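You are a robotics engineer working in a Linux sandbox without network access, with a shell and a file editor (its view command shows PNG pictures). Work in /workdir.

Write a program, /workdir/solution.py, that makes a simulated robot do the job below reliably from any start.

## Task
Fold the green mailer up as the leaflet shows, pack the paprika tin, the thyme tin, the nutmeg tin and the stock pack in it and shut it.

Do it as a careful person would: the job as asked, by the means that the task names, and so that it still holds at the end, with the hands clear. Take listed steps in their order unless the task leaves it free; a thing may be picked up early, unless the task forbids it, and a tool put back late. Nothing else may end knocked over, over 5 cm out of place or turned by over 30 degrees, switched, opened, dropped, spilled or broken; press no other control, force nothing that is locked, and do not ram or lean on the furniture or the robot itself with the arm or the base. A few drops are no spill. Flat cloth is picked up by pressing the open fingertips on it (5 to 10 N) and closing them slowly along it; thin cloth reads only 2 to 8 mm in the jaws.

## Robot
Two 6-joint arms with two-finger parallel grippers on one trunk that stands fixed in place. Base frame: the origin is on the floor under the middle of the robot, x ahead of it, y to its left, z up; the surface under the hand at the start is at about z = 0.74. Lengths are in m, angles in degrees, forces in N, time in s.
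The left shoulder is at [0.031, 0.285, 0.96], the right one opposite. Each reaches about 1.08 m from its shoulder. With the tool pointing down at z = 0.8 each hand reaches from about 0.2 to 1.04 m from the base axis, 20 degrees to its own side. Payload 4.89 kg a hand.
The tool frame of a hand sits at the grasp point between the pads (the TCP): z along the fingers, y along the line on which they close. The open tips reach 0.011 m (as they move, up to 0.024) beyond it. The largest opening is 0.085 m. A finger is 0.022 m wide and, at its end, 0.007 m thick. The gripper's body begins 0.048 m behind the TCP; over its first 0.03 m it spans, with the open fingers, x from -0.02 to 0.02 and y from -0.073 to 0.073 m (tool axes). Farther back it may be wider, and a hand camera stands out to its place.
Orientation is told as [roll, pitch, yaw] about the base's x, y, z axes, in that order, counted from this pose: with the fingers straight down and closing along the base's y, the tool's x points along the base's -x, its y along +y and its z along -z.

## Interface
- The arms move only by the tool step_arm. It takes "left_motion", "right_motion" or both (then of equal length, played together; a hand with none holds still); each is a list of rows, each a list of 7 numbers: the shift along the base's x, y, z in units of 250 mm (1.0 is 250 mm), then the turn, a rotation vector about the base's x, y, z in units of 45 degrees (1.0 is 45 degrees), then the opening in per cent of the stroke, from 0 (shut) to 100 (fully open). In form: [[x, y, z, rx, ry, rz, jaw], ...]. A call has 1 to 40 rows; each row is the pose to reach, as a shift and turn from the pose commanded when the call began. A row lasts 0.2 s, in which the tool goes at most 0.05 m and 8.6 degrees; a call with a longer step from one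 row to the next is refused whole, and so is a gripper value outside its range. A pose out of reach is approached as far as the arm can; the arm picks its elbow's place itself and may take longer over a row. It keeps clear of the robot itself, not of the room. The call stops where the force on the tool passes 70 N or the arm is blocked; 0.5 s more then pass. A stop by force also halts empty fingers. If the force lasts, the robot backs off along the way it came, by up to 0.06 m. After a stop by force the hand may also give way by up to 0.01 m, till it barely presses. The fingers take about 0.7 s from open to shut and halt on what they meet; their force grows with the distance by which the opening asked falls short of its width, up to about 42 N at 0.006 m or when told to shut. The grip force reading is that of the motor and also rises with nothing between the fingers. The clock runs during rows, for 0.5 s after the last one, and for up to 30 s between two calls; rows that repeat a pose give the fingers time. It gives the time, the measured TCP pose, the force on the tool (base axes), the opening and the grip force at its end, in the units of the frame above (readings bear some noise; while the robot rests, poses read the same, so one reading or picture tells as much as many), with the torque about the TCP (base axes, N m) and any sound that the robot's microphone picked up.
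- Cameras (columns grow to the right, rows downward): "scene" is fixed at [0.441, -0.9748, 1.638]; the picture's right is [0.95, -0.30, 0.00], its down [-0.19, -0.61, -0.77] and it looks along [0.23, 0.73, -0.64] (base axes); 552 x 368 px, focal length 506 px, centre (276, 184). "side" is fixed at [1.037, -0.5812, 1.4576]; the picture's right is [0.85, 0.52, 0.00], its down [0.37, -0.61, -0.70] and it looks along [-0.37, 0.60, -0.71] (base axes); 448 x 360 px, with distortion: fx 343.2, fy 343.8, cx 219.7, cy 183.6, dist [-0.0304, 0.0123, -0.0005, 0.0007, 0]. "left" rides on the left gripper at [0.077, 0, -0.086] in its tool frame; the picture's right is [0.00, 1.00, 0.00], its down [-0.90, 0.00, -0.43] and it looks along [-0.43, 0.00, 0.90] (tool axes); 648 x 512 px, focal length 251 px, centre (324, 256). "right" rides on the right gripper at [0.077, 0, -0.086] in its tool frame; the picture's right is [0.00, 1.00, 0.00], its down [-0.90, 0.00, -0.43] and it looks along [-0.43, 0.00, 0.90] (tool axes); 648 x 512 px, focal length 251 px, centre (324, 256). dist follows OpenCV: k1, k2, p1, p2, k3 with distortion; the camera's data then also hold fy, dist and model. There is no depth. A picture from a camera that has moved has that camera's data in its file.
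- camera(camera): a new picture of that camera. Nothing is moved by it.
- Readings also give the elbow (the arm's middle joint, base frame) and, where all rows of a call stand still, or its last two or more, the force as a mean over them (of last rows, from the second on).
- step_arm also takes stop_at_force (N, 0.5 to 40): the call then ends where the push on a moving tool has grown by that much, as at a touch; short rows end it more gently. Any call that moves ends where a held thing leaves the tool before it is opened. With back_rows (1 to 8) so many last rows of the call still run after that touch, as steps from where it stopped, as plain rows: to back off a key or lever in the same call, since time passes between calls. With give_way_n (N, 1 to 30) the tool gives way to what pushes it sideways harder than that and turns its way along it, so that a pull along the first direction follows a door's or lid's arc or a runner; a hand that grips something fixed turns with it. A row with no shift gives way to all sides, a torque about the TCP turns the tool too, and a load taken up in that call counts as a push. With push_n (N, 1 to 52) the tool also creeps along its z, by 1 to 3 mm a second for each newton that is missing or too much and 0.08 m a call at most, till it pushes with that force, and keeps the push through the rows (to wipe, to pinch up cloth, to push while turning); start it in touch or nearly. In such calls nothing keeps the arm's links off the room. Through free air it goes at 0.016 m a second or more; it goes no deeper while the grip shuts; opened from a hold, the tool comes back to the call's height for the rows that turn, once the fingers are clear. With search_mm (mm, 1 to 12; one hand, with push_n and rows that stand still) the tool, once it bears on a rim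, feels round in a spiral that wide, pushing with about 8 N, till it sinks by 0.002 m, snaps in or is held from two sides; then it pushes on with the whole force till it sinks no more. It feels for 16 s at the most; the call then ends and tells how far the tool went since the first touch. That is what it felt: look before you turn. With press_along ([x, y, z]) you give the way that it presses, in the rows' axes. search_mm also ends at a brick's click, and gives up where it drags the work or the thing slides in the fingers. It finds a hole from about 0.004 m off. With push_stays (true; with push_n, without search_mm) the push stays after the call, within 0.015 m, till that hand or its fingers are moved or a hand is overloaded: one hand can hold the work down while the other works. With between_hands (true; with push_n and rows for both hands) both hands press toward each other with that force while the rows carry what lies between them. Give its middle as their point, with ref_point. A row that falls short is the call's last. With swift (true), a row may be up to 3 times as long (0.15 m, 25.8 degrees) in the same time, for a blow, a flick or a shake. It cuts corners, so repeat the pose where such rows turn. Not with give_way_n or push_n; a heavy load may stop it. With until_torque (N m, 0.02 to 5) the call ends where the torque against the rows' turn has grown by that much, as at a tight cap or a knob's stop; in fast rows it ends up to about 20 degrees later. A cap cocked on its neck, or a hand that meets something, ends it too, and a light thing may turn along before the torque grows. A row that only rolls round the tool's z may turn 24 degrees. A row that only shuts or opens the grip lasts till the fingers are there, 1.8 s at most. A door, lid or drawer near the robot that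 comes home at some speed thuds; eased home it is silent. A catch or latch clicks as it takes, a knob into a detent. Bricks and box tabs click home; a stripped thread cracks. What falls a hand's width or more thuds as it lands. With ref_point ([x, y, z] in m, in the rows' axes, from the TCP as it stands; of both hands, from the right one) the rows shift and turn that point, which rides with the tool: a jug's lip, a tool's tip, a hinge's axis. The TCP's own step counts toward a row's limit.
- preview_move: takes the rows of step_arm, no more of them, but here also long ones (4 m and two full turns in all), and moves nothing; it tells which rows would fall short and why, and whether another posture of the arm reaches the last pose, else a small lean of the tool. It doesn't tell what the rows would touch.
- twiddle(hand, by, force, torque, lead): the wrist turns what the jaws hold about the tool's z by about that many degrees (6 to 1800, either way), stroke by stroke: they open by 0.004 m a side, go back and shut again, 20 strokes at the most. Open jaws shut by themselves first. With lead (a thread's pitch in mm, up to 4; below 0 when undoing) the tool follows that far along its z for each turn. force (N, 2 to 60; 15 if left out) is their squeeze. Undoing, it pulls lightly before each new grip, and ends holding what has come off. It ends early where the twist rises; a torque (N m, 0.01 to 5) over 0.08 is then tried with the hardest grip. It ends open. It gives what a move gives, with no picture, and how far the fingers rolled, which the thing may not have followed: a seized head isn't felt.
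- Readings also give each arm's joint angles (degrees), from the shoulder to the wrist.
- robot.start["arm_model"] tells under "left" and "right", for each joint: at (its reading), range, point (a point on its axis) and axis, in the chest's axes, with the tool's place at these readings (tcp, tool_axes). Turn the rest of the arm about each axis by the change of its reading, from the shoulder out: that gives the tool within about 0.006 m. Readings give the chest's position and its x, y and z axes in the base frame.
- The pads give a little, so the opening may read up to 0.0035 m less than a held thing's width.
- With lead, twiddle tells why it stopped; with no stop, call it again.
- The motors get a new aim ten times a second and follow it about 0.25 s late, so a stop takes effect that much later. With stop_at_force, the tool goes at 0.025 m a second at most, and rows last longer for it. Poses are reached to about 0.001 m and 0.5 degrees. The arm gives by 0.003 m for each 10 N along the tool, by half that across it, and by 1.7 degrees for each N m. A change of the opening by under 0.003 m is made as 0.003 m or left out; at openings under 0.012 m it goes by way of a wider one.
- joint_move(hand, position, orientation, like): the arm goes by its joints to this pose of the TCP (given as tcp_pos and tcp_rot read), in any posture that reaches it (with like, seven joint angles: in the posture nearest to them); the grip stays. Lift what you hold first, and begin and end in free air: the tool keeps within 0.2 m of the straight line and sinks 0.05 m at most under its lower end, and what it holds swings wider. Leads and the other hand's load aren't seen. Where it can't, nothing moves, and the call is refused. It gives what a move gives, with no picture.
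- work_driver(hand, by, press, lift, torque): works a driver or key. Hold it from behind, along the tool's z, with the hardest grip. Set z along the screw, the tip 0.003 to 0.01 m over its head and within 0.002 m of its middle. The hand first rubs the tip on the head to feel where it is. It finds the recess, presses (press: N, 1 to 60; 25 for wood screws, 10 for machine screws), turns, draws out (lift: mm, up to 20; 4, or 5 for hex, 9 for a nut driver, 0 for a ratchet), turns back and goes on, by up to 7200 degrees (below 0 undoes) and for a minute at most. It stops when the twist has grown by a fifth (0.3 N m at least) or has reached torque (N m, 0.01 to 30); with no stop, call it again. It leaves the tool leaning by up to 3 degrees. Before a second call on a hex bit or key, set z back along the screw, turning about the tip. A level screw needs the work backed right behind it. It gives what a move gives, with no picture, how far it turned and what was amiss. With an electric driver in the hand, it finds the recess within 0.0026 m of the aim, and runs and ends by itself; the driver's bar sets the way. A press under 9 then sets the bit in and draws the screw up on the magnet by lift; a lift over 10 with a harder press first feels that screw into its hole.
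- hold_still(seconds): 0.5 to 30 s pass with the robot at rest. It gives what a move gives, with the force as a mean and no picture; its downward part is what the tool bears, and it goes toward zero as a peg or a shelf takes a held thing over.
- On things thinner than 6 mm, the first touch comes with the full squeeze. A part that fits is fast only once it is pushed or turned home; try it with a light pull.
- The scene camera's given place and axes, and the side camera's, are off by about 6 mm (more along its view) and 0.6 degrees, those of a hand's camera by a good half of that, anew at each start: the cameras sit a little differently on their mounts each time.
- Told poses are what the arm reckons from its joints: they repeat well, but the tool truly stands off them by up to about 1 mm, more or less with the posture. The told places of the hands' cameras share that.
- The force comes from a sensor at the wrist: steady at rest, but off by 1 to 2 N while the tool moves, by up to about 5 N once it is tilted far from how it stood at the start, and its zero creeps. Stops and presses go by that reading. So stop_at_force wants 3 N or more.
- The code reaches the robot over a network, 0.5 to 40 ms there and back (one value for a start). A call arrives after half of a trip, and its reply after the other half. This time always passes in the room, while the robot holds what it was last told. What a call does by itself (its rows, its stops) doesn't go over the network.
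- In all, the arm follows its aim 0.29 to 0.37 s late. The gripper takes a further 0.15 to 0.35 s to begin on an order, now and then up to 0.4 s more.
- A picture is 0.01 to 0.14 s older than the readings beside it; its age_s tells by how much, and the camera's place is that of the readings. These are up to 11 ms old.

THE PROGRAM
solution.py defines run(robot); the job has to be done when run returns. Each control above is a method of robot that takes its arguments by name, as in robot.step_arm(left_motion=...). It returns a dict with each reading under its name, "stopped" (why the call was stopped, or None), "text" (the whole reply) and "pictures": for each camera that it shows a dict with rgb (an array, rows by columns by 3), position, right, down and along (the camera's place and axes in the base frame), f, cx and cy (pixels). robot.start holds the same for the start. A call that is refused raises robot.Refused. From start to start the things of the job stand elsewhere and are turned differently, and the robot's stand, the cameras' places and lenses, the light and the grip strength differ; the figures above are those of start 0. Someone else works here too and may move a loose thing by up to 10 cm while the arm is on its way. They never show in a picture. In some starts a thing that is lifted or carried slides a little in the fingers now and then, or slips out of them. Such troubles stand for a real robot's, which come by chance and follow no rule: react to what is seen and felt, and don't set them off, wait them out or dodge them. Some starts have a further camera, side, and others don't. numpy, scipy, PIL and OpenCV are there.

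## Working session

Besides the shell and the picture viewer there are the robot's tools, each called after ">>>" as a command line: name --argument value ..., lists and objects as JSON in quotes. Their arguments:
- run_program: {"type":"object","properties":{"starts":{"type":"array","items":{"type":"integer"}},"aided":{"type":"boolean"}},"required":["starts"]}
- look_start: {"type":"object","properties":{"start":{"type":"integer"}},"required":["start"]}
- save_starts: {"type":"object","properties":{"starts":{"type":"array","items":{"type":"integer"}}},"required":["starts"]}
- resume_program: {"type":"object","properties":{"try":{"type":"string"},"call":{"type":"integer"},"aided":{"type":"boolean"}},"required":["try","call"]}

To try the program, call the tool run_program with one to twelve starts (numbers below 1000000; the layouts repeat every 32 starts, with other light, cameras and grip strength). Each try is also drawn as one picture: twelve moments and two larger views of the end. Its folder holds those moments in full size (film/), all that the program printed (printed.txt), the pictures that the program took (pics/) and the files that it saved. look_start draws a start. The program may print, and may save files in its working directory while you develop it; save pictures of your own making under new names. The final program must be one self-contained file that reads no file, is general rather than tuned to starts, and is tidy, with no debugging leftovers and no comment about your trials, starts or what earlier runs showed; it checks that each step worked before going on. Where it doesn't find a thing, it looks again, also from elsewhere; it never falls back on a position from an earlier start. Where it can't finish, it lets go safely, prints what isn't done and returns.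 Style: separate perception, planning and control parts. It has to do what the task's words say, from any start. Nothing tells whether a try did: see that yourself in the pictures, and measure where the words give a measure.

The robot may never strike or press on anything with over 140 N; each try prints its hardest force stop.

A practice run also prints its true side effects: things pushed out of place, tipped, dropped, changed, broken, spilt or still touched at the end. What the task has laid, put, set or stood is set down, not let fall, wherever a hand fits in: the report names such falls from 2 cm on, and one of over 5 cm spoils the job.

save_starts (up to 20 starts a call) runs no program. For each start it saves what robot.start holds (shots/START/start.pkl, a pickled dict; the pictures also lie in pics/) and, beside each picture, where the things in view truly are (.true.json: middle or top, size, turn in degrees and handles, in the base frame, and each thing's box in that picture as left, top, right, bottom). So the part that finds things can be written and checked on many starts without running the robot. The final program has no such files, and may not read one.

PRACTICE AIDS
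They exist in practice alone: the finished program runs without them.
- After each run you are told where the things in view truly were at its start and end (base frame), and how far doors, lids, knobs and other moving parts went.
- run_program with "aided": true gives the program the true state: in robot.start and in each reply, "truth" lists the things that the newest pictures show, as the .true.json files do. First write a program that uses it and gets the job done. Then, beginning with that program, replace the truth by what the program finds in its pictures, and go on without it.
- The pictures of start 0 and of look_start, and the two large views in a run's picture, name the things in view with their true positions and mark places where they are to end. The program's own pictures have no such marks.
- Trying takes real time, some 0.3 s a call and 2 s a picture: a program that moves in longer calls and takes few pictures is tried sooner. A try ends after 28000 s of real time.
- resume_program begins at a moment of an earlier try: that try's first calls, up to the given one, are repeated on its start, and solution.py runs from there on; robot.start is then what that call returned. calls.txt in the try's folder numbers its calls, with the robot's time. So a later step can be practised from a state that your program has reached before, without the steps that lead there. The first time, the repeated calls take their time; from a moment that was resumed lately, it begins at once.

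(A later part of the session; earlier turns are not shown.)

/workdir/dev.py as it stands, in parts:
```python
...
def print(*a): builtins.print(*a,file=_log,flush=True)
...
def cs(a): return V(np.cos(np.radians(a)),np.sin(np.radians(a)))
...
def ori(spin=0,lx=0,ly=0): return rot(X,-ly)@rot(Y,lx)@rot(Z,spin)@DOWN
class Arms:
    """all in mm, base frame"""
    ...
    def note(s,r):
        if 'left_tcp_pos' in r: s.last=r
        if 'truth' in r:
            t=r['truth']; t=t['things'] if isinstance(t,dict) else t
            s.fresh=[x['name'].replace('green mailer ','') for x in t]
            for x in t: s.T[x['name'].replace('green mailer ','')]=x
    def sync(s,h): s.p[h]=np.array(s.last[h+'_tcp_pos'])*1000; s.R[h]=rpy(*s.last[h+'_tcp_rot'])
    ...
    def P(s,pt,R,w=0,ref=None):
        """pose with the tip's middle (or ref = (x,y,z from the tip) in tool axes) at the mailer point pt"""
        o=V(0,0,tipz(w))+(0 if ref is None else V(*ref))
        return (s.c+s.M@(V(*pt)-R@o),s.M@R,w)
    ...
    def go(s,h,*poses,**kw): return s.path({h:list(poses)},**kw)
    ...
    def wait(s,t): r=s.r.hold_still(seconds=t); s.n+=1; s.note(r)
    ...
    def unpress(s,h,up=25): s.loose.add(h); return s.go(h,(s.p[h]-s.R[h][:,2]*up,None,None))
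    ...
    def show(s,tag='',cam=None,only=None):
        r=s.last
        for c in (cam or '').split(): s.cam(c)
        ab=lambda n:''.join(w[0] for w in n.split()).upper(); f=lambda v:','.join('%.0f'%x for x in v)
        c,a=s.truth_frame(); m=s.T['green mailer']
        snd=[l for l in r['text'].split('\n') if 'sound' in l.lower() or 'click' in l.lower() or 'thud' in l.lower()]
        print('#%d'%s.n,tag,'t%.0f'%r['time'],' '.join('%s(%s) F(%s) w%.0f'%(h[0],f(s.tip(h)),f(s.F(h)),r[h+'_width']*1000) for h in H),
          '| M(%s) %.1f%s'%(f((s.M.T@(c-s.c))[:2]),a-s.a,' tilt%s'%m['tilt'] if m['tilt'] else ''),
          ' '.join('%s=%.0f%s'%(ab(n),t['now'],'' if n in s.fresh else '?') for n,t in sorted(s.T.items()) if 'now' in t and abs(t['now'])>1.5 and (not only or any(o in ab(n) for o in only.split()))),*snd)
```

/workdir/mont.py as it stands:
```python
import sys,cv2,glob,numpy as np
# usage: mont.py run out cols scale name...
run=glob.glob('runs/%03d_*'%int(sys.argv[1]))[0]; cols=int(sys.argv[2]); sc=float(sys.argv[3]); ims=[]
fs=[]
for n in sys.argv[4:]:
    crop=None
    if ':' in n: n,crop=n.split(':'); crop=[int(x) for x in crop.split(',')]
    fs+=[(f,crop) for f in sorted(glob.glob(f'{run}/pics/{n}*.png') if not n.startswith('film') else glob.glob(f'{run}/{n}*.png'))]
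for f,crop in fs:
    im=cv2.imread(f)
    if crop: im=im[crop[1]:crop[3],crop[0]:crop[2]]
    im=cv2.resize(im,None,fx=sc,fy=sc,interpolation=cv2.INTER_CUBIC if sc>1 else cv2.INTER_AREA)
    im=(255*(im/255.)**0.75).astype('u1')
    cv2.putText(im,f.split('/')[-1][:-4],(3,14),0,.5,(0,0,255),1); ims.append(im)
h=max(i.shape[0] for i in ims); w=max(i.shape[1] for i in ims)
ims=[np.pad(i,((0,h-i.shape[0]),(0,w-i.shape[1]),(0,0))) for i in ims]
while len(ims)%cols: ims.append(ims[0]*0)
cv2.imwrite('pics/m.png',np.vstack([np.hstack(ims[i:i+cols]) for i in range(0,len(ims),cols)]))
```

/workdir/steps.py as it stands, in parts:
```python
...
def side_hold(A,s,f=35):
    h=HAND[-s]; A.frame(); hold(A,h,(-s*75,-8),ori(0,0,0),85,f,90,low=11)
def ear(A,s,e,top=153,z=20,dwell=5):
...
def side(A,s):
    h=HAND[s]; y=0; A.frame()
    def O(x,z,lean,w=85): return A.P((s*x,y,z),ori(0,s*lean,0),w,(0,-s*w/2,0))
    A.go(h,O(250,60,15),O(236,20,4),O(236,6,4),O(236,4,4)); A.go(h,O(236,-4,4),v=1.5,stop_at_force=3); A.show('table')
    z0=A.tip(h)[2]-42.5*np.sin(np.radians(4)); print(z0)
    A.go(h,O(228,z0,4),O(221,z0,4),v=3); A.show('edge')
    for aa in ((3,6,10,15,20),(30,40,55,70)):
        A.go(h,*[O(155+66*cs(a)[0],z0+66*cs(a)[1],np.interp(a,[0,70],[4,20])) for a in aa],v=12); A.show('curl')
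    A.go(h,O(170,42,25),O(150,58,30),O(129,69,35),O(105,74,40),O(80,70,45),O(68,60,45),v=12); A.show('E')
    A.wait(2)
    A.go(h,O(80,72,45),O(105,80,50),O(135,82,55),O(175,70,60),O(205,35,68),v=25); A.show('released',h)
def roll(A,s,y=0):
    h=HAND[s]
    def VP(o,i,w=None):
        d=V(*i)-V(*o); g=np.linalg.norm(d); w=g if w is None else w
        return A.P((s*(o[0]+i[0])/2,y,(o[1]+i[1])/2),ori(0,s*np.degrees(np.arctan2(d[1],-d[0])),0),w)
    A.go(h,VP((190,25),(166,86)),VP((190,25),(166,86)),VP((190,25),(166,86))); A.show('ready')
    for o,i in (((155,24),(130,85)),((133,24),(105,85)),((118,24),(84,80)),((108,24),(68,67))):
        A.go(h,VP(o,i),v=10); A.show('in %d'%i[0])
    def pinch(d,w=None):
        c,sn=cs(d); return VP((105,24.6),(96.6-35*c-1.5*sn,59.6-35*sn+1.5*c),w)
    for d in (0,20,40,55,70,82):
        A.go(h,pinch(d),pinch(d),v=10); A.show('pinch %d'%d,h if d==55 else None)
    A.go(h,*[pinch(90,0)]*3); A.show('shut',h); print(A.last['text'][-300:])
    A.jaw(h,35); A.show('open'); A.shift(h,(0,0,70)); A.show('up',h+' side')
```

>>> resume_program --try "025_start30" --call 88 --aided true

```text
start 30: the program ran to its end; ended at 203 s after 29 calls; force stops 0; side effects: spice box is still touched; spice box left side is still touched; picture: runs/027_start30/film.png
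truly, at the start (base frame, m): green mailer middle [0.737, 0.07, 0.741], turned -87.0 degrees; paprika tin middle [0.69, 0.374, 0.75], turned 116.0 degrees; green mailer inside top [0.741, 0.071, 0.743], turned -87.0 degrees; thyme tin middle [0.881, 0.312, 0.75], turned -131.0 degrees; nutmeg tin middle [0.9, -0.347, 0.75], turned 127.0 degrees; stock pack middle [0.641, -0.396, 0.749], turned -160.0 degrees; green mailer left front ear middle [0.643, 0.191, 0.741], turned to -0.0 degrees (shut 90.0, open 0.0); green mailer left wall top middle [0.727, 0.235, 0.741], turned to 0.0 degrees (shut 90.0, open 0.0); green mailer left inner wall middle [0.725, 0.267, 0.741], turned to 0.0 degrees (shut 90.0, open 0.0); green mailer left outer wall middle [0.729, 0.203, 0.741], turned to -0.0 degrees (shut 90.0, open 0.0); green mailer left back ear middle [0.816, 0.201, 0.741], turned to 0.0 degrees (shut 90.0, open 0.0); green mailer front wall middle [0.65, 0.065, 0.741], turned to 0.0 degrees (shut 90.0, open 0.0); green mailer back wall middle [0.825, 0.076, 0.741], turned to -0.0 degrees (shut 90.0, open 0.0); green mailer left lid wing middle [0.906, 0.194, 0.741], turned to 0.0 degrees (shut 90.0, open 0.0); green mailer lid middle [0.911, 0.081, 0.741], turned to -0.0 degrees (shut 90.0, open 0.0); green mailer right front ear middle [0.658, -0.061, 0.741], turned to -0.0 degrees (shut 90.0, open 0.0)
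truly, at the end (base frame, m): green mailer middle [0.625, 0.009, 0.741], turned -88.0 degrees; paprika tin middle [0.69, 0.374, 0.75], turned 116.0 degrees; green mailer inside top [0.629, 0.009, 0.743], turned -88.0 degrees; thyme tin middle [0.881, 0.312, 0.75], turned -131.0 degrees; nutmeg tin middle [0.9, -0.347, 0.75], turned 127.0 degrees; stock pack middle [0.641, -0.396, 0.749], turned -160.0 degrees; green mailer right wall top middle [0.628, -0.091, 0.801], turned to 70.4 degrees (shut 90.0, open 0.0); green mailer left outer wall middle [0.62, 0.142, 0.741], turned to -0.0 degrees (shut 90.0, open 0.0); green mailer right lid wing middle [0.701, -0.102, 0.857], turned to -0.3 degrees (shut 90.0, open 0.0); green mailer left front ear middle [0.555, 0.133, 0.769], turned to -10.4 degrees (shut 90.0, open 0.0); green mailer right inner wall middle [0.628, -0.087, 0.773], turned to 108.5 degrees (shut 90.0, open 0.0); green mailer left back ear middle [0.683, 0.137, 0.769], turned to -0.4 degrees (shut 90.0, open 0.0); green mailer right outer wall middle [0.628, -0.094, 0.771], turned to 89.8 degrees (shut 90.0, open 0.0); green mailer left wall top middle [0.619, 0.174, 0.742], turned to 1.0 degrees (shut 90.0, open 0.0); green mailer right front ear middle [0.592, -0.092, 0.771], turned to 89.5 degrees (shut 90.0, open 0.0); green mailer right back ear middle [0.664, -0.09, 0.772], turned to 89.5 degrees (shut 90.0, open 0.0)
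truly, parts that move: green mailer left front ear turns from 90 (shut) to 0 (open) degrees: -0 at the start, -10.4 to -0 on the way, -10.4 at the end; green mailer left wall top turns from 90 (shut) to 0 (open) degrees: 0 at the start, 0 to 1 on the way, 1 at the end; green mailer left inner wall turns from 90 (shut) to 0 (open) degrees: 0 at the start, 0 to 0 on the way, -0 at the end; green mailer left outer wall turns from 90 (shut) to 0 (open) degrees: -0 at the start, -0 to -0 on the way, -0 at the end; green mailer left back ear turns from 90 (shut) to 0 (open) degrees: 0 at the start, -0.4 to 0 on the way, -0.4 at the end; green mailer front wall turns from 90 (shut) to 0 (open) degrees: 0 at the start, 0 to 85.2 on the way, 85.1 at the end; green mailer back wall turns from 90 (shut) to 0 (open) degrees: -0 at the start, -0 to 80.9 on the way, 80.9 at the end; green mailer left lid wing turns from 90 (shut) to 0 (open) degrees: 0 at the start, 0 to 0 on the way, 0 at the end
```

```bash
cd /workdir && ./lg
```

```text
/workdir/runs/027_start30
#3 table t166 l(-76,-8,3) F(-2,-5,35) w86 r(194,0,3) F(-1,2,1) w85 | M(0,0) -0.0 BW=81? FW=85 LFE=-10 RBE=87 RFE=89
0.40560927086769594
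#4 edge t168 l(-76,-8,3) F(-2,-5,35) w86 r(181,0,3) F(6,1,0) w85 | M(0,0) -0.0 BW=81? FW=85 LFE=-10 RBE=87 RFE=89
#5 curl t170 l(-76,-8,3) F(-2,-5,35) w86 r(177,0,29) F(5,0,-0) w86 | M(0,0) -0.0 BW=81? FW=85 LFE=-10 RBE=87 RFE=89 RIW=8 ROW=3 RWT=8
#6 curl t172 l(-76,-8,3) F(-2,-5,34) w86 r(139,0,78) F(2,1,-1) w85 | M(0,0) -0.0 BW=81? FW=85? LFE=-10 RBE=87 RFE=89 RIW=16 ROW=4 RWT=55
#7 E t175 l(-76,-8,3) F(-2,-5,34) w86 r(38,-0,91) F(2,0,-1) w86 | M(0,0) -0.0 BW=81? FW=85? LFE=-10 RBE=110 RFE=89 RIW=12 ROW=88 RWT=83
#10 released t181 l(-76,-7,3) F(-2,-5,34) w86 r(190,1,75) F(1,-1,-6) w85 | M(0,0) 0.2 BW=81 FW=85 LFE=-10 RBE=87 RFE=89? RIW=4 ROW=46 RWT=45
#11 ready t182 l(-76,-7,3) F(-2,-5,35) w86 r(179,-0,56) F(1,-1,-5) w65 | M(0,0) 0.2 BW=81? FW=85 LFE=-10 RBE=87 RFE=89 RIW=4 ROW=46 RWT=45
#12 in 130 t183 l(-76,-7,3) F(-2,-5,35) w86 r(142,-0,55) F(2,-1,-6) w65 | M(0,0) 0.2 BW=81? FW=85 LFE=-10 RBE=87 RFE=89 RIW=4 ROW=53 RWT=48
#13 in 105 t185 l(-76,-7,3) F(-2,-5,34) w86 r(120,0,55) F(2,0,-5) w68 | M(0,0) 0.2 BW=81? FW=85 LFE=-10 RBE=87 RFE=89 RIW=5 ROW=66 RWT=56
#14 in 84 t186 l(-76,-7,3) F(-2,-4,34) w86 r(102,-0,52) F(1,-0,-4) w66 | M(0,0) 0.2 BW=81? FW=85 LFE=-10 RBE=87 RFE=89 RIW=7 ROW=76 RWT=64
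#15 in 68 t188 l(-76,-7,3) F(-2,-5,34) w86 r(89,1,46) F(1,-1,-3) w59 | M(0,0) 0.2 BW=81? FW=85 LFE=-10 RBE=88 RFE=89 RIW=9 ROW=85 RWT=76
#16 pinch 0 t190 l(-76,-7,3) F(-2,-5,34) w86 r(84,-0,43) F(1,1,-2) w56 | M(0,0) 0.2 BW=81? FW=85 LFE=-10 RBE=97 RFE=90 RIW=12 ROW=90 RWT=78
#17 pinch 20 t191 l(-76,-7,3) F(-2,-4,34) w86 r(85,0,38) F(0,1,1) w49 | M(0,0) 0.2 BW=81? FW=85 LFE=-10 RBE=97 RFE=90 RIW=32 ROW=90 RWT=76
#18 pinch 40 t192 l(-76,-7,3) F(-2,-4,35) w86 r(87,0,33) F(-0,1,1) w39 | M(0,0) 0.2 BW=81? FW=85 LFE=-10 RBE=93 RFE=90 RIW=52 ROW=90 RWT=76
#20 pinch 55 t193 l(-76,-7,3) F(-2,-5,35) w86 r(91,0,29) F(-2,-0,1) w31 | M(0,0) 0.2 BW=81? FW=85 LFE=-10 RBE=89 RFE=89 RIW=67 ROW=88 RWT=78
#21 pinch 70 t195 l(-76,-7,3) F(-2,-5,34) w86 r(94,-0,26) F(-4,1,-1) w22 | M(0,0) 0.2 BW=81? FW=85 LFE=-10 RBE=89 RFE=89 RIW=81 ROW=89 RWT=78
   (left the tool)
#23 pinch 82 t198 l(-76,-7,3) F(-2,-4,34) w86 r(97,-0,25) F(-3,-0,-1) w15 | M(0,1) 0.2 BW=81? FW=85 LFE=-10 RBE=89 RFE=89 RIW=95 ROW=89 RWT=76
#25 shut t200 l(-76,-7,3) F(-2,-4,34) w86 r(100,-0,26) F(-1,0,2) w9 | M(0,1) 0.2 BW=81? FW=85 LFE=-10 RBE=90 RFE=90 RIW=110 ROW=90 RWT=70
pper_force: 25.1
right_joint angles: [18.3, 37.0, 0.0, 96.0, 133.1, 89.9, 16.5]
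right_elbow: [0.3012, -0.333, 1.299]
right joints allow a turn about the tool's z of: [150.0, -190.0]
chest position: [-0.0007, -0.0001, 0.96]
chest axes: [[1.0, 0.0, 0.0009], [0.0, 1.0, 0.0001], [-0.0009, -0.0001, 1.0]]
#26 open t201 l(-76,-7,2) F(-2,-4,34) w86 r(100,-0,26) F(-1,1,-0) w35 | M(0,1) 0.2 BW=81? FW=85 LFE=-10 RBE=90 RFE=90 RIW=108 ROW=90 RWT=70
#29 up t202 l(-76,-7,2) F(-2,-4,35) w86 r(100,-0,96) F(-1,0,-1) w35 | M(0,1) 0.2 BW=81? FW=85? LFE=-10 RBE=90 RFE=90 RIW=108 ROW=90 RWT=70
wall 74.320561170578
```

```bash
cd /workdir && ls runs/027_start30/pics && grep -n -i "click\|sound\|heard" runs/027_start30/calls.txt | head; tail -12 runs/027_start30/calls.txt | cut -c1-200; python mont.py 27 2 1.0 '*_right'
```

```text
128_right.json
128_right.png
139_right.json
139_right.png
145_right.json
145_right.png
148_right.json
148_right.png
149_side.json
149_side.png
106 192.1 s step_arm
107 193.1 s step_arm
108 193.1 s camera
109 194.8 s step_arm
110 196.8 s step_arm
111 197.6 s step_arm
112 199.5 s step_arm
113 199.5 s camera
114 201.2 s step_arm
115 202.4 s step_arm
116 202.4 s camera
117 202.5 s camera
```

View /workdir/pics/m.png

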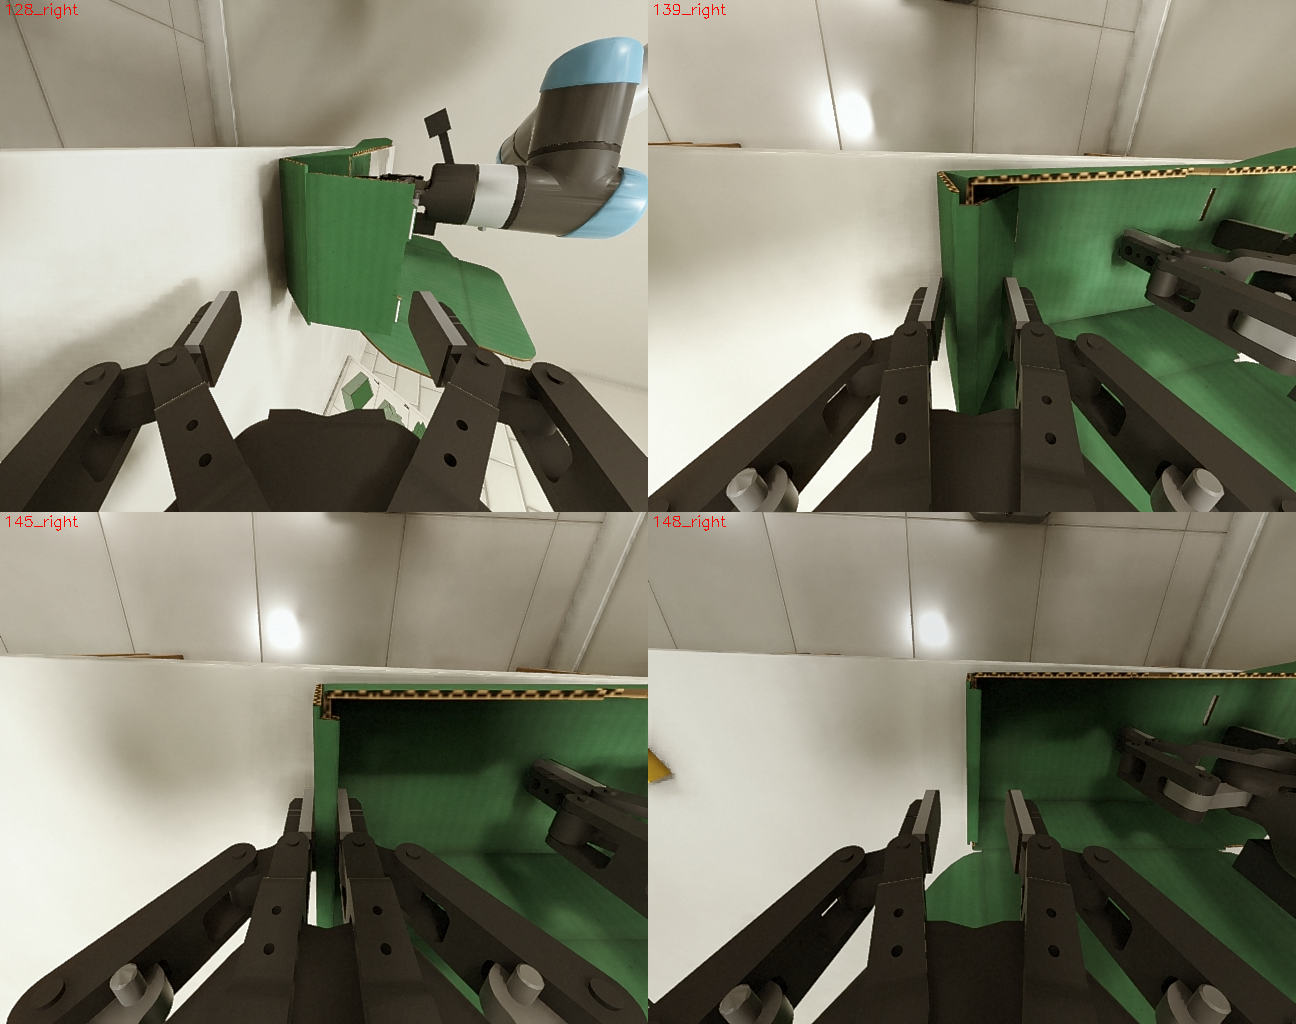

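```bash
cd /workdir && python - <<'E'
s=open('dev.py').read()
s=s.replace("""        if 'left_tcp_pos' in r: s.last=r
""","""        if 'left_tcp_pos' in r: s.last=r
        for l in r.get('text','').split('\\n'):
            if any(k in l.lower() for k in ('sound','click','thud','heard','crack')): print('   >>',l[:150],[k for k in r if 'sound' in k or 'hear' in k])
""")
s=s.replace("        snd=[l for l in r['text'].split('\\n') if 'sound' in l.lower() or 'click' in l.lower() or 'thud' in l.lower()]\n","        snd=[]\n")
open('dev.py','w').write(s)
E
cat > e3.py <<'E'
def run(robot):
    A=Arms(robot); h='right'
    print(list(robot.start.keys()))
    R=ori(0,10,0)
    A.go(h,A.P((99,0,100),R,0),A.P((99,0,90),R,0),A.P((99,10,68),R,0))
    for z in (63,62,61,60,59,58,56,54):
        A.go(h,A.P((99,10,z),R,0),v=2); A.show('z%d'%z)
    A.wait(2)
    A.go(h,A.P((99,10,100),R,0)); A.show('up',h+' left side')
    print('wall',time.time()-A.t0)
E
cat dev.py steps.py e3.py > solution.py
```

```text
(no output)
```

>>> resume_program --try "027_start30" --call 117 --aided true

```text
start 30: the program ran to its end; ended at 215 s after 14 calls; force stops 0; side effects: spice box is still touched; spice box left side is still touched; picture: runs/028_start30/film.png
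truly, at the start (base frame, m): green mailer middle [0.737, 0.07, 0.741], turned -87.0 degrees; paprika tin middle [0.69, 0.374, 0.75], turned 116.0 degrees; green mailer inside top [0.741, 0.071, 0.743], turned -87.0 degrees; thyme tin middle [0.881, 0.312, 0.75], turned -131.0 degrees; nutmeg tin middle [0.9, -0.347, 0.75], turned 127.0 degrees; stock pack middle [0.641, -0.396, 0.749], turned -160.0 degrees; green mailer left front ear middle [0.643, 0.191, 0.741], turned to -0.0 degrees (shut 90.0, open 0.0); green mailer left wall top middle [0.727, 0.235, 0.741], turned to 0.0 degrees (shut 90.0, open 0.0); green mailer left inner wall middle [0.725, 0.267, 0.741], turned to 0.0 degrees (shut 90.0, open 0.0); green mailer left outer wall middle [0.729, 0.203, 0.741], turned to -0.0 degrees (shut 90.0, open 0.0); green mailer left back ear middle [0.816, 0.201, 0.741], turned to 0.0 degrees (shut 90.0, open 0.0); green mailer front wall middle [0.65, 0.065, 0.741], turned to 0.0 degrees (shut 90.0, open 0.0); green mailer back wall middle [0.825, 0.076, 0.741], turned to -0.0 degrees (shut 90.0, open 0.0); green mailer left lid wing middle [0.906, 0.194, 0.741], turned to 0.0 degrees (shut 90.0, open 0.0); green mailer lid middle [0.911, 0.081, 0.741], turned to -0.0 degrees (shut 90.0, open 0.0); green mailer right front ear middle [0.658, -0.061, 0.741], turned to -0.0 degrees (shut 90.0, open 0.0)
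truly, at the end (base frame, m): green mailer middle [0.625, 0.009, 0.741], turned -88.0 degrees; paprika tin middle [0.69, 0.374, 0.75], turned 116.0 degrees; green mailer inside top [0.629, 0.009, 0.743], turned -88.0 degrees; thyme tin middle [0.881, 0.312, 0.75], turned -131.0 degrees; nutmeg tin middle [0.9, -0.347, 0.75], turned 127.0 degrees; stock pack middle [0.641, -0.396, 0.749], turned -160.0 degrees; green mailer right lid wing middle [0.691, -0.102, 0.858], turned to -0.3 degrees (shut 90.0, open 0.0); green mailer left outer wall middle [0.62, 0.142, 0.741], turned to -0.0 degrees (shut 90.0, open 0.0); green mailer right wall top middle [0.628, -0.091, 0.8], turned to 80.6 degrees (shut 90.0, open 0.0); green mailer left front ear middle [0.556, 0.133, 0.769], turned to -10.4 degrees (shut 90.0, open 0.0); green mailer left back ear middle [0.681, 0.137, 0.769], turned to -0.4 degrees (shut 90.0, open 0.0); green mailer left wall top middle [0.619, 0.174, 0.742], turned to 1.0 degrees (shut 90.0, open 0.0); green mailer right inner wall middle [0.628, -0.087, 0.772], turned to 98.6 degrees (shut 90.0, open 0.0); green mailer right outer wall middle [0.628, -0.094, 0.771], turned to 89.6 degrees (shut 90.0, open 0.0); green mailer front wall middle [0.565, 0.007, 0.77], turned to 87.9 degrees (shut 90.0, open 0.0); green mailer right back ear middle [0.662, -0.09, 0.77], turned to 89.5 degrees (shut 90.0, open 0.0)
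truly, parts that move: green mailer left front ear turns from 90 (shut) to 0 (open) degrees: -0 at the start, -10.4 to -0 on the way, -10.4 at the end; green mailer left wall top turns from 90 (shut) to 0 (open) degrees: 0 at the start, 0 to 1 on the way, 1 at the end; green mailer left inner wall turns from 90 (shut) to 0 (open) degrees: 0 at the start, 0 to 0 on the way, -0 at the end; green mailer left outer wall turns from 90 (shut) to 0 (open) degrees: -0 at the start, -0 to -0 on the way, -0 at the end; green mailer left back ear turns from 90 (shut) to 0 (open) degrees: 0 at the start, -0.4 to 0 on the way, -0.4 at the end; green mailer front wall turns from 90 (shut) to 0 (open) degrees: 0 at the start, 0 to 87.9 on the way, 87.9 at the end; green mailer back wall turns from 90 (shut) to 0 (open) degrees: -0 at the start, -0 to 80.9 on the way, 80.9 at the end; green mailer left lid wing turns from 90 (shut) to 0 (open) degrees: 0 at the start, 0 to 0 on the way, 0 at the end
```

```bash
cd /workdir && ./lg 900
```

```text
/workdir/runs/028_start30
['stopped', 'text', 'time', 'left_tcp_pos', 'left_tcp_rot', 'left_force', 'left_still pressing with', 'left_ft_torque', 'left_width', 'left_gripper_force', 'left_joint angles', 'left_elbow', 'right_tcp_pos', 'right_tcp_rot', 'right_force', 'right_ft_torque', 'right_width', 'right_gripper_force', 'right_joint angles', 'right_elbow', 'chest position', 'chest axes', 'taken', 'truth', 'pictures', 'arm_model']
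#2 z63 t205 l(-76,-8,2) F(-2,-4,35) w86 r(99,10,63) F(-1,1,-0) w0 | M(0,0) 0.0 LFE=-10 RBE=90 RFE=90 RIW=108 ROW=90 RWT=70
#3 z62 t206 l(-76,-8,2) F(-2,-4,34) w86 r(99,10,62) F(-0,0,2) w0 | M(0,0) 0.0 LFE=-10 RBE=90 RFE=90 RIW=108 ROW=90 RWT=71
#4 z61 t207 l(-76,-8,2) F(-1,-4,34) w86 r(99,10,62) F(-0,0,2) w0 | M(0,0) 0.0 LFE=-10 RBE=90 RFE=90 RIW=108 ROW=90 RWT=71
#5 z60 t208 l(-76,-8,2) F(-1,-4,34) w86 r(99,10,62) F(-1,1,4) w0 | M(0,0) 0.0 LFE=-10 RBE=90 RFE=90 RIW=107 ROW=90 RWT=72
#6 z59 t209 l(-76,-8,2) F(-1,-4,34) w86 r(99,10,62) F(-1,1,6) w0 | M(0,0) 0.0 LFE=-10 RBE=90 RFE=90 RIW=106 ROW=90 RWT=73
#7 z58 t209 l(-76,-8,2) F(-1,-4,34) w86 r(98,10,62) F(-0,-0,9) w0 | M(0,0) 0.0 LFE=-10 RBE=90 RFE=90 RIW=102 ROW=90 RWT=77
#8 z56 t210 l(-76,-8,2) F(-2,-3,34) w86 r(99,10,61) F(-2,-1,11) w0 | M(0,0) 0.0 LFE=-10 RBE=90 RFE=90 RIW=100 ROW=90 RWT=80
   >> heard: click, click ['heard']
#9 z54 t211 l(-76,-8,2) F(-2,-3,34) w86 r(99,10,61) F(-0,-2,16) w0 | M(0,0) 0.0 LFE=-10 RBE=90 RFE=90 RIW=99 ROW=90 RWT=81
#14 up t215 l(-76,-8,2) F(-1,-4,35) w86 r(99,10,100) F(-1,1,-2) w0 | M(0,0) -0.0 FW=88 LFE=-10 RBE=90 RFE=90? RIW=99 ROW=90 RWT=81
wall 24.85085892677307
```

```bash
cd /workdir && tail -2 runs/028_start30/calls.txt
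cat >> steps.py <<'E'
def seat(A,s):
    h=HAND[s]; R=ori(0,s*10,0)
    A.go(h,A.P((s*100,0,80),ori(0,0,0),35),A.P((s*99,0,80),R,0),A.P((s*99,0,78),R,0),A.P((s*99,0,68),R,0))
    A.go(h,A.P((s*99,0,52),R,0),v=3); A.show('seat')
    A.go(h,A.P((s*99,0,100),R,0)); A.show('up')
def upright(A,s,e,top=93):
    "push a wall back from outside"
    h=HAND[s]
    def at(a,r=45):
        c,sn=cs(a); return A.P((s*60,e*(59+r*c*-1+9*sn),1.5+r*sn+9*c),ori(0,s*35,e*10),0,(0,0,-5.5))
E
cat > e3.py <<'E'
def run(robot):
    A=Arms(robot)
    A.unpress('left'); A.go('left',A.P((-75,-8,90),ori(0),85),A.P((-170,-8,110),ori(0,-20),0))
    side_hold(A,-1); A.show('held')
    ear(A,-1,1); ear(A,-1,-1)
    A.go('left',A.P((-190,-90,55),ori(0,-35,0),0),A.P((-220,0,80),ori(0,-20,0),85))
    side(A,-1); roll(A,-1); seat(A,-1)
    A.go('left',A.P((-200,0,150),ori(0,-20,0),85)); A.unpress('right'); A.go('right',A.P((75,-8,100),ori(0),85),A.P((200,0,150),ori(0,20,0),85)); A.show('end','left right side')
    print('wall',time.time()-A.t0)
E
cat dev.py steps.py e3.py > solution.py
```

```text
130 215.0 s camera
131 215.0 s camera
```

>>> resume_program --try "028_start30" --call 131 --aided true

```text
start 30: the program ran to its end; ended at 301 s after 57 calls; force stops 0; side effects: none; picture: runs/029_start30/film.png
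truly, at the start (base frame, m): green mailer middle [0.737, 0.07, 0.741], turned -87.0 degrees; paprika tin middle [0.69, 0.374, 0.75], turned 116.0 degrees; green mailer inside top [0.741, 0.071, 0.743], turned -87.0 degrees; thyme tin middle [0.881, 0.312, 0.75], turned -131.0 degrees; nutmeg tin middle [0.9, -0.347, 0.75], turned 127.0 degrees; stock pack middle [0.641, -0.396, 0.749], turned -160.0 degrees; green mailer left front ear middle [0.643, 0.191, 0.741], turned to -0.0 degrees (shut 90.0, open 0.0); green mailer left wall top middle [0.727, 0.235, 0.741], turned to 0.0 degrees (shut 90.0, open 0.0); green mailer left inner wall middle [0.725, 0.267, 0.741], turned to 0.0 degrees (shut 90.0, open 0.0); green mailer left outer wall middle [0.729, 0.203, 0.741], turned to -0.0 degrees (shut 90.0, open 0.0); green mailer left back ear middle [0.816, 0.201, 0.741], turned to 0.0 degrees (shut 90.0, open 0.0); green mailer front wall middle [0.65, 0.065, 0.741], turned to 0.0 degrees (shut 90.0, open 0.0); green mailer back wall middle [0.825, 0.076, 0.741], turned to -0.0 degrees (shut 90.0, open 0.0); green mailer left lid wing middle [0.906, 0.194, 0.741], turned to 0.0 degrees (shut 90.0, open 0.0); green mailer lid middle [0.911, 0.081, 0.741], turned to -0.0 degrees (shut 90.0, open 0.0); green mailer right front ear middle [0.658, -0.061, 0.741], turned to -0.0 degrees (shut 90.0, open 0.0)
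truly, at the end (base frame, m): green mailer middle [0.625, 0.008, 0.741], turned -88.0 degrees; paprika tin middle [0.69, 0.374, 0.75], turned 116.0 degrees; green mailer inside top [0.629, 0.008, 0.743], turned -88.0 degrees; thyme tin middle [0.881, 0.312, 0.75], turned -131.0 degrees; nutmeg tin middle [0.9, -0.347, 0.75], turned 127.0 degrees; stock pack middle [0.641, -0.396, 0.749], turned -160.0 degrees; green mailer right lid wing middle [0.691, -0.103, 0.858], turned to -0.3 degrees (shut 90.0, open 0.0); green mailer left lid wing middle [0.684, 0.123, 0.858], turned to 0.0 degrees (shut 90.0, open 0.0); green mailer right wall top middle [0.628, -0.092, 0.8], turned to 80.5 degrees (shut 90.0, open 0.0); green mailer left inner wall middle [0.619, 0.203, 0.752], turned to 0.5 degrees (shut 90.0, open 0.0); green mailer left wall top middle [0.62, 0.173, 0.743], turned to 17.4 degrees (shut 90.0, open 0.0); green mailer right outer wall middle [0.629, -0.095, 0.771], turned to 89.6 degrees (shut 90.0, open 0.0); green mailer right inner wall middle [0.628, -0.088, 0.772], turned to 98.7 degrees (shut 90.0, open 0.0); green mailer right back ear middle [0.662, -0.091, 0.77], turned to 89.5 degrees (shut 90.0, open 0.0); green mailer right front ear middle [0.595, -0.093, 0.77], turned to 89.5 degrees (shut 90.0, open 0.0); green mailer left back ear middle [0.656, 0.11, 0.77], turned to 87.7 degrees (shut 90.0, open 0.0)
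truly, parts that move: green mailer left front ear turns from 90 (shut) to 0 (open) degrees: -0 at the start, -10.4 to 154.9 on the way, 87.6 at the end; green mailer left wall top turns from 90 (shut) to 0 (open) degrees: 0 at the start, 0 to 23.3 on the way, 17.4 at the end; green mailer left inner wall turns from 90 (shut) to 0 (open) degrees: 0 at the start, -1 to 8 on the way, 0.5 at the end; green mailer left outer wall turns from 90 (shut) to 0 (open) degrees: -0 at the start, -0 to 3.4 on the way, -0 at the end; green mailer left back ear turns from 90 (shut) to 0 (open) degrees: 0 at the start, -0.4 to 152.4 on the way, 87.7 at the end; green mailer front wall turns from 90 (shut) to 0 (open) degrees: 0 at the start, 0 to 88 on the way, 88 at the end; green mailer back wall turns from 90 (shut) to 0 (open) degrees: -0 at the start, -0 to 87.9 on the way, 87.9 at the end; green mailer left lid wing turns from 90 (shut) to 0 (open) degrees: 0 at the start, 0 to 0 on the way, 0 at the end
```

```bash
cd /workdir && ./lg 200
```

```text
/workdir/runs/029_start30
#5 held t223 l(-168,-7,111) F(-0,-0,-2) w0 r(74,-7,2) F(-1,-3,11) w86 | M(0,0) -0.0 BW=88 FW=88 LFE=-10 RBE=90 RFE=90 RIW=99 ROW=90 RWT=81
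#7 ear 100 t228 l(-101,20,18) F(-2,0,-3) w0 r(73,-7,1) F(-1,-8,35) w87 | M(0,0) -0.1 BW=88? FW=88? LBE=99 LFE=-10 RBE=90 RFE=90 RIW=99 ROW=90 RWT=81
#8 ear top t231 l(-70,31,18) F(-0,-2,-3) w0 r(73,-7,1) F(0,-8,36) w88 | M(0,0) -0.1 BW=88 FW=88 LBE=152 LFE=-10? RBE=90 RFE=90 RIW=99 ROW=90 RWT=81
#9 dwell t236 l(-70,31,18) F(-1,-2,-3) w0 r(73,-7,1) F(0,-8,36) w88 | M(0,0) -0.1 BW=88 FW=88 LBE=152 LFE=-10? RBE=90 RFE=90 RIW=99 ROW=90 RWT=81
#10 ear back t238 l(-128,34,18) F(-1,-2,-4) w0 r(73,-7,1) F(0,-6,35) w88 | M(0,0) -0.1 BW=88? FW=88 LBE=90 LFE=-10? RBE=90 RFE=90 RIW=99 ROW=90 RWT=81
#12 free t239 l(-158,34,29) F(-1,-1,-4) w0 r(73,-7,1) F(1,-5,35) w88 | M(0,0) -0.1 BW=88? FW=88 LBE=90 LFE=-10? RBE=90 RFE=90 RIW=99 ROW=90 RWT=81
#14 ear 100 t244 l(-101,-20,17) F(-1,-0,-2) w0 r(73,-7,1) F(-2,-5,34) w88 | M(0,0) -0.1 BW=88? FW=88 LBE=90 LFE=104 RBE=90 RFE=90 RIW=99 ROW=90 RWT=81
#15 ear top t245 l(-70,-30,17) F(-1,0,-1) w0 r(73,-7,1) F(-1,-5,34) w88 | M(0,1) -0.1 BW=88 FW=88 LBE=90 LFE=155 RBE=90 RFE=90 RIW=99 ROW=90 RWT=81
#16 dwell t251 l(-70,-30,17) F(-1,0,-1) w0 r(73,-7,1) F(-0,-5,34) w88 | M(0,1) -0.1 BW=88 FW=88 LBE=90 LFE=155 RBE=90 RFE=90 RIW=99 ROW=90 RWT=81
#17 ear back t252 l(-129,-33,18) F(-1,0,-2) w0 r(73,-7,1) F(1,-5,35) w88 | M(0,1) -0.1 BW=88? FW=88? LBE=90 LFE=90 RBE=90 RFE=90 RIW=99 ROW=90 RWT=81
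#19 free t253 l(-159,-33,27) F(-0,-1,-3) w0 r(73,-7,1) F(-1,-5,35) w88 | M(0,1) -0.1 BW=88? FW=88 LBE=90? LFE=90 RBE=90 RFE=90 RIW=99 ROW=90 RWT=81
#22 table t258 l(-193,-0,4) F(0,-0,-1) w85 r(73,-8,1) F(-1,-5,35) w88 | M(0,0) 0.0 BW=88 FW=88 LBE=90? LFE=90? RBE=90 RFE=90 RIW=99 ROW=90 RWT=81
0.9056257655018052
#23 edge t260 l(-181,0,4) F(-6,-1,-1) w85 r(73,-8,1) F(-0,-5,35) w88 | M(0,0) 0.0 BW=88? FW=88? LBE=90 LFE=90 RBE=90 RFE=90 RIW=99 ROW=90 RWT=81
#24 curl t262 l(-178,0,29) F(-6,-0,-1) w85 r(73,-8,1) F(-0,-5,35) w88 | M(0,0) 0.0 BW=88? FW=88? LBE=90 LFE=90 LIW=8 LOW=3 LWT=8 RBE=90 RFE=90 RIW=99 ROW=90 RWT=81
#25 curl t264 l(-138,1,77) F(-1,0,-2) w85 r(73,-8,1) F(-1,-5,34) w88 | M(0,0) -0.0 BW=88? FW=88? LBE=90 LFE=90 LIW=8? LWT=23 RBE=90 RFE=90 RIW=99 ROW=90 RWT=81
#26 E t267 l(-38,-0,90) F(-2,-1,-3) w85 r(72,-8,1) F(-1,-5,34) w88 | M(0,0) -0.1 BW=88? FW=88 LBE=90 LFE=90 LIW=8? LWT=23? RBE=90 RFE=90 RIW=99 ROW=90 RWT=81
#29 released t272 l(-190,-0,75) F(-2,0,-4) w85 r(72,-8,1) F(0,-6,36) w88 | M(0,0) -0.0 BW=88 FW=88 LBE=90? LFE=90? LWT=21 RBE=90 RFE=90 RIW=99 ROW=90 RWT=81
#30 ready t273 l(-179,0,55) F(-2,0,-3) w65 r(72,-8,1) F(-0,-5,35) w88 | M(0,0) -0.0 BW=88 FW=88 LBE=90? LFE=90? LWT=16 RBE=90 RFE=90 RIW=99 ROW=90 RWT=81
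#31 in 130 t275 l(-143,0,54) F(-2,-0,-3) w65 r(74,-7,1) F(5,-5,35) w88 | M(2,-0) -0.0 BW=88? FW=88? LBE=90 LFE=90 LWT=12 RBE=91 RFE=91 RIW=99 ROW=90 RWT=81
#32 in 105 t276 l(-119,0,54) F(-2,-1,-3) w68 r(74,-7,1) F(5,-5,35) w88 | M(2,-0) -0.0 BW=88? FW=88? LBE=90 LFE=90 LWT=17 RBE=91 RFE=91 RIW=99 ROW=90 RWT=81
#33 in 84 t278 l(-101,0,51) F(-2,-1,-4) w65 r(74,-7,1) F(6,-5,35) w88 | M(2,-0) -0.0 BW=88? FW=88? LBE=90 LFE=90 LWT=17 RBE=91 RFE=91 RIW=99 ROW=90 RWT=81
#34 in 68 t279 l(-89,1,45) F(-2,-1,-3) w59 r(74,-7,1) F(5,-5,35) w88 | M(2,-0) -0.0 BW=88? FW=88? LBE=90 LFE=90 LWT=17 RBE=91 RFE=91 RIW=99 ROW=90 RWT=81
#35 pinch 0 t281 l(-84,0,42) F(-2,-0,-3) w56 r(74,-7,1) F(6,-5,35) w88 | M(2,-0) -0.0 BW=88? FW=88? LBE=90 LFE=90 LWT=17 RBE=91 RFE=91 RIW=99 ROW=90 RWT=81
#36 pinch 20 t282 l(-85,1,36) F(-1,-0,-3) w48 r(74,-7,1) F(5,-5,36) w88 | M(2,-0) -0.0 BW=88? FW=88? LBE=90 LFE=90 LWT=17 RBE=91 RFE=91 RIW=99 ROW=90 RWT=81
#37 pinch 40 t284 l(-87,0,31) F(-0,-0,-2) w39 r(74,-7,1) F(5,-4,36) w88 | M(2,-0) -0.0 BW=88? FW=88 LBE=90 LFE=90 LWT=17 RBE=91 RFE=91 RIW=99 ROW=90 RWT=81
#39 pinch 55 t285 l(-91,1,28) F(0,-0,-2) w30 r(74,-7,1) F(6,-5,35) w88 | M(2,-0) -0.0 BW=88? FW=88 LBE=90 LFE=90 LWT=17 RBE=91? RFE=91 RIW=99 ROW=90 RWT=81
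#40 pinch 70 t286 l(-95,1,26) F(0,-0,-1) w22 r(74,-7,1) F(4,-4,35) w88 | M(2,-0) -0.0 BW=88? FW=88 LBE=90 LFE=90 LWT=17 RBE=91? RFE=91 RIW=99 ROW=90 RWT=81
#41 pinch 82 t287 l(-98,0,25) F(-0,0,-2) w15 r(74,-7,1) F(6,-5,35) w88 | M(2,-0) -0.0 BW=88? FW=88 LBE=90 LFE=90 LWT=17 RBE=91? RFE=91 RIW=99 ROW=90 RWT=81
#43 shut t289 l(-100,0,25) F(2,-1,-1) w3 r(74,-7,1) F(5,-5,35) w88 | M(2,-0) -0.0 BW=88? FW=88 LBE=88 LFE=88 LWT=17 RBE=91? RFE=91 RIW=99 ROW=90 RWT=81
t_gripper_force: 6.5
right_joint angles: [20.1, 41.2, 0.0, 96.3, 138.6, 88.5, 17.5]
right_elbow: [0.321, -0.317, 1.28]
left joints allow a turn about the tool's z of: [190.0, -150.0]
chest position: [-0.0009, -0.0, 0.9602]
chest axes: [[1.0, 0.0, 0.0009], [0.0, 1.0, 0.0001], [-0.0009, -0.0001, 1.0]]
#44 open t290 l(-100,1,25) F(0,0,-0) w35 r(74,-7,1) F(5,-5,35) w88 | M(2,-0) 0.0 BW=88? FW=88 LBE=88 LFE=88 LWT=17 RBE=91? RFE=91 RIW=99 ROW=90 RWT=81
#47 up t291 l(-100,-0,96) F(0,0,-1) w35 r(74,-7,1) F(5,-5,35) w88 | M(2,-0) 0.1 BW=88 FW=88 LBE=88 LFE=88 LWT=17? RBE=91 RFE=91 RIW=99 ROW=90 RWT=81
#49 seat t295 l(-99,0,52) F(-0,0,-1) w0 r(74,-7,1) F(5,-4,34) w88 | M(2,-0) 0.0 BW=88? FW=88 LBE=88 LFE=88 LWT=17? RBE=91 RFE=91 RIW=99 ROW=90 RWT=81
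#50 up t296 l(-100,-0,99) F(-1,-1,-1) w0 r(74,-7,1) F(5,-4,35) w88 | M(2,1) -0.1 BW=88 FW=88 LBE=88 LFE=88 LWT=17? RBE=91 RFE=91 RIW=99 ROW=90 RWT=81
   (left the tool)
#57 end t301 l(-200,1,149) F(-0,-0,-1) w85 r(200,0,150) F(-1,1,-2) w85 | M(2,-0) 0.2 BW=88? FW=88? LBE=88 LFE=88? LWT=17 RBE=90 RFE=90 RIW=99 ROW=90 RWT=80
wall 163.96983218193054
```

```bash
cd /workdir && python - <<'E'
s=open('steps.py').read()
i=s.index("    A.go(h,O(228,z0,4),O(221,z0,4),v=3)"); j=s.index("    A.wait(2)\n    A.go(h,O(80,72,45)")
s=s[:i]+'''    z0-=.7
    A.go(h,O(228,z0,4),O(220,z0,4),v=3); A.show('edge')
    A.go(h,*[O(x,z0+z,l) for x,z,l in ((220,3,4),(219.6,7,4),(218.5,13,8),(217,17,18),(213.5,20.5,30))],v=6,wv=5); A.show('curl')
    A.go(h,O(204,27,35),O(190,36,35),O(170,43,35),v=10); A.show('curl')
    A.go(h,O(150,58,35),O(129,69,35),O(105,74,40),O(80,70,45),O(68,60,45),v=14); A.show('E')
'''+s[j:]
s=s.replace("; print(A.last['text'][-300:])","").replace("; print(z0)","")
s=s[:s.index("def upright")]
open('steps.py','w').write(s)
s=open('dev.py').read()
s=s.replace("if 'now' in t and abs(t['now'])>1.5 and (not only or any(o in ab(n) for o in only.split()))),*snd)","if 'now' in t and s.changed(n,t['now'])))")
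s+='''    def changed(s,n,v):
        if not hasattr(s,'seen'): s.seen={}
        if abs(v-s.seen.get(n,0))<1.5: return False
        s.seen[n]=v; return True
'''
open('dev.py','w').write(s)
E
cat > e3.py <<'E'
def run(robot):
    A=Arms(robot)
    A.go('left',A.P((-190,-90,55),ori(0,-35,0),0),A.P((-220,0,80),ori(0,-20,0),85))
    side(A,-1); roll(A,-1); seat(A,-1)
    A.go('left',A.P((-200,0,150),ori(0,-20,0),85)); A.unpress('right'); A.go('right',A.P((75,-8,100),ori(0),85),A.P((200,0,150),ori(0,20,0),85)); A.show('end','left right side')
    print('wall',time.time()-A.t0)
E
cat dev.py steps.py e3.py > solution.py; sed -n 148,152p runs/029_start30/calls.txt
```

```text
148 252.3 s step_arm
149 253.1 s step_arm
150 253.1 s camera
151 254.8 s step_arm
152 256.5 s step_arm
```

>>> resume_program --try "029_start30" --call 150 --aided true

```text
start 30: the program ran to its end; ended at 304 s after 39 calls; force stops 0; side effects: none; picture: runs/030_start30/film.png
truly, at the start (base frame, m): green mailer middle [0.737, 0.07, 0.741], turned -87.0 degrees; paprika tin middle [0.69, 0.374, 0.75], turned 116.0 degrees; green mailer inside top [0.741, 0.071, 0.743], turned -87.0 degrees; thyme tin middle [0.881, 0.312, 0.75], turned -131.0 degrees; nutmeg tin middle [0.9, -0.347, 0.75], turned 127.0 degrees; stock pack middle [0.641, -0.396, 0.749], turned -160.0 degrees; green mailer left front ear middle [0.643, 0.191, 0.741], turned to -0.0 degrees (shut 90.0, open 0.0); green mailer left wall top middle [0.727, 0.235, 0.741], turned to 0.0 degrees (shut 90.0, open 0.0); green mailer left inner wall middle [0.725, 0.267, 0.741], turned to 0.0 degrees (shut 90.0, open 0.0); green mailer left outer wall middle [0.729, 0.203, 0.741], turned to -0.0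 degrees (shut 90.0, open 0.0); green mailer left back ear middle [0.816, 0.201, 0.741], turned to 0.0 degrees (shut 90.0, open 0.0); green mailer front wall middle [0.65, 0.065, 0.741], turned to 0.0 degrees (shut 90.0, open 0.0); green mailer back wall middle [0.825, 0.076, 0.741], turned to -0.0 degrees (shut 90.0, open 0.0); green mailer left lid wing middle [0.906, 0.194, 0.741], turned to 0.0 degrees (shut 90.0, open 0.0); green mailer lid middle [0.911, 0.081, 0.741], turned to -0.0 degrees (shut 90.0, open 0.0); green mailer right front ear middle [0.658, -0.061, 0.741], turned to -0.0 degrees (shut 90.0, open 0.0)
truly, at the end (base frame, m): green mailer middle [0.625, 0.009, 0.741], turned -88.0 degrees; paprika tin middle [0.69, 0.374, 0.75], turned 116.0 degrees; green mailer inside top [0.629, 0.009, 0.743], turned -88.0 degrees; thyme tin middle [0.881, 0.312, 0.75], turned -131.0 degrees; nutmeg tin middle [0.9, -0.347, 0.75], turned 127.0 degrees; stock pack middle [0.641, -0.396, 0.749], turned -160.0 degrees; green mailer right lid wing middle [0.691, -0.103, 0.858], turned to -0.3 degrees (shut 90.0, open 0.0); green mailer left lid wing middle [0.683, 0.124, 0.858], turned to 0.0 degrees (shut 90.0, open 0.0); green mailer left inner wall middle [0.621, 0.136, 0.803], turned to 75.8 degrees (shut 90.0, open 0.0); green mailer left wall top middle [0.62, 0.157, 0.783], turned to 24.9 degrees (shut 90.0, open 0.0); green mailer right wall top middle [0.628, -0.092, 0.8], turned to 80.5 degrees (shut 90.0, open 0.0); green mailer left outer wall middle [0.621, 0.134, 0.761], turned to 40.8 degrees (shut 90.0, open 0.0); green mailer right outer wall middle [0.628, -0.095, 0.771], turned to 89.6 degrees (shut 90.0, open 0.0); green mailer right inner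 wall middle [0.628, -0.088, 0.772], turned to 98.7 degrees (shut 90.0, open 0.0); green mailer left back ear middle [0.655, 0.11, 0.77], turned to 88.1 degrees (shut 90.0, open 0.0); green mailer left front ear middle [0.588, 0.108, 0.77], turned to 88.5 degrees (shut 90.0, open 0.0)
truly, parts that move: green mailer left front ear turns from 90 (shut) to 0 (open) degrees: -0 at the start, -10.4 to 154.9 on the way, 88.5 at the end; green mailer left wall top turns from 90 (shut) to 0 (open) degrees: 0 at the start, 0 to 53.8 on the way, 24.9 at the end; green mailer left inner wall turns from 90 (shut) to 0 (open) degrees: 0 at the start, 0 to 138.8 on the way, 75.8 at the end; green mailer left outer wall turns from 90 (shut) to 0 (open) degrees: -0 at the start, -0 to 90.6 on the way, 40.8 at the end; green mailer left back ear turns from 90 (shut) to 0 (open) degrees: 0 at the start, -0.4 to 152.4 on the way, 88.1 at the end; green mailer front wall turns from 90 (shut) to 0 (open) degrees: 0 at the start, 0 to 88.2 on the way, 88.2 at the end; green mailer back wall turns from 90 (shut) to 0 (open) degrees: -0 at the start, -0 to 88.1 on the way, 88.1 at the end; green mailer left lid wing turns from 90 (shut) to 0 (open) degrees: 0 at the start, 0 to 0 on the way, 0 at the end
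```

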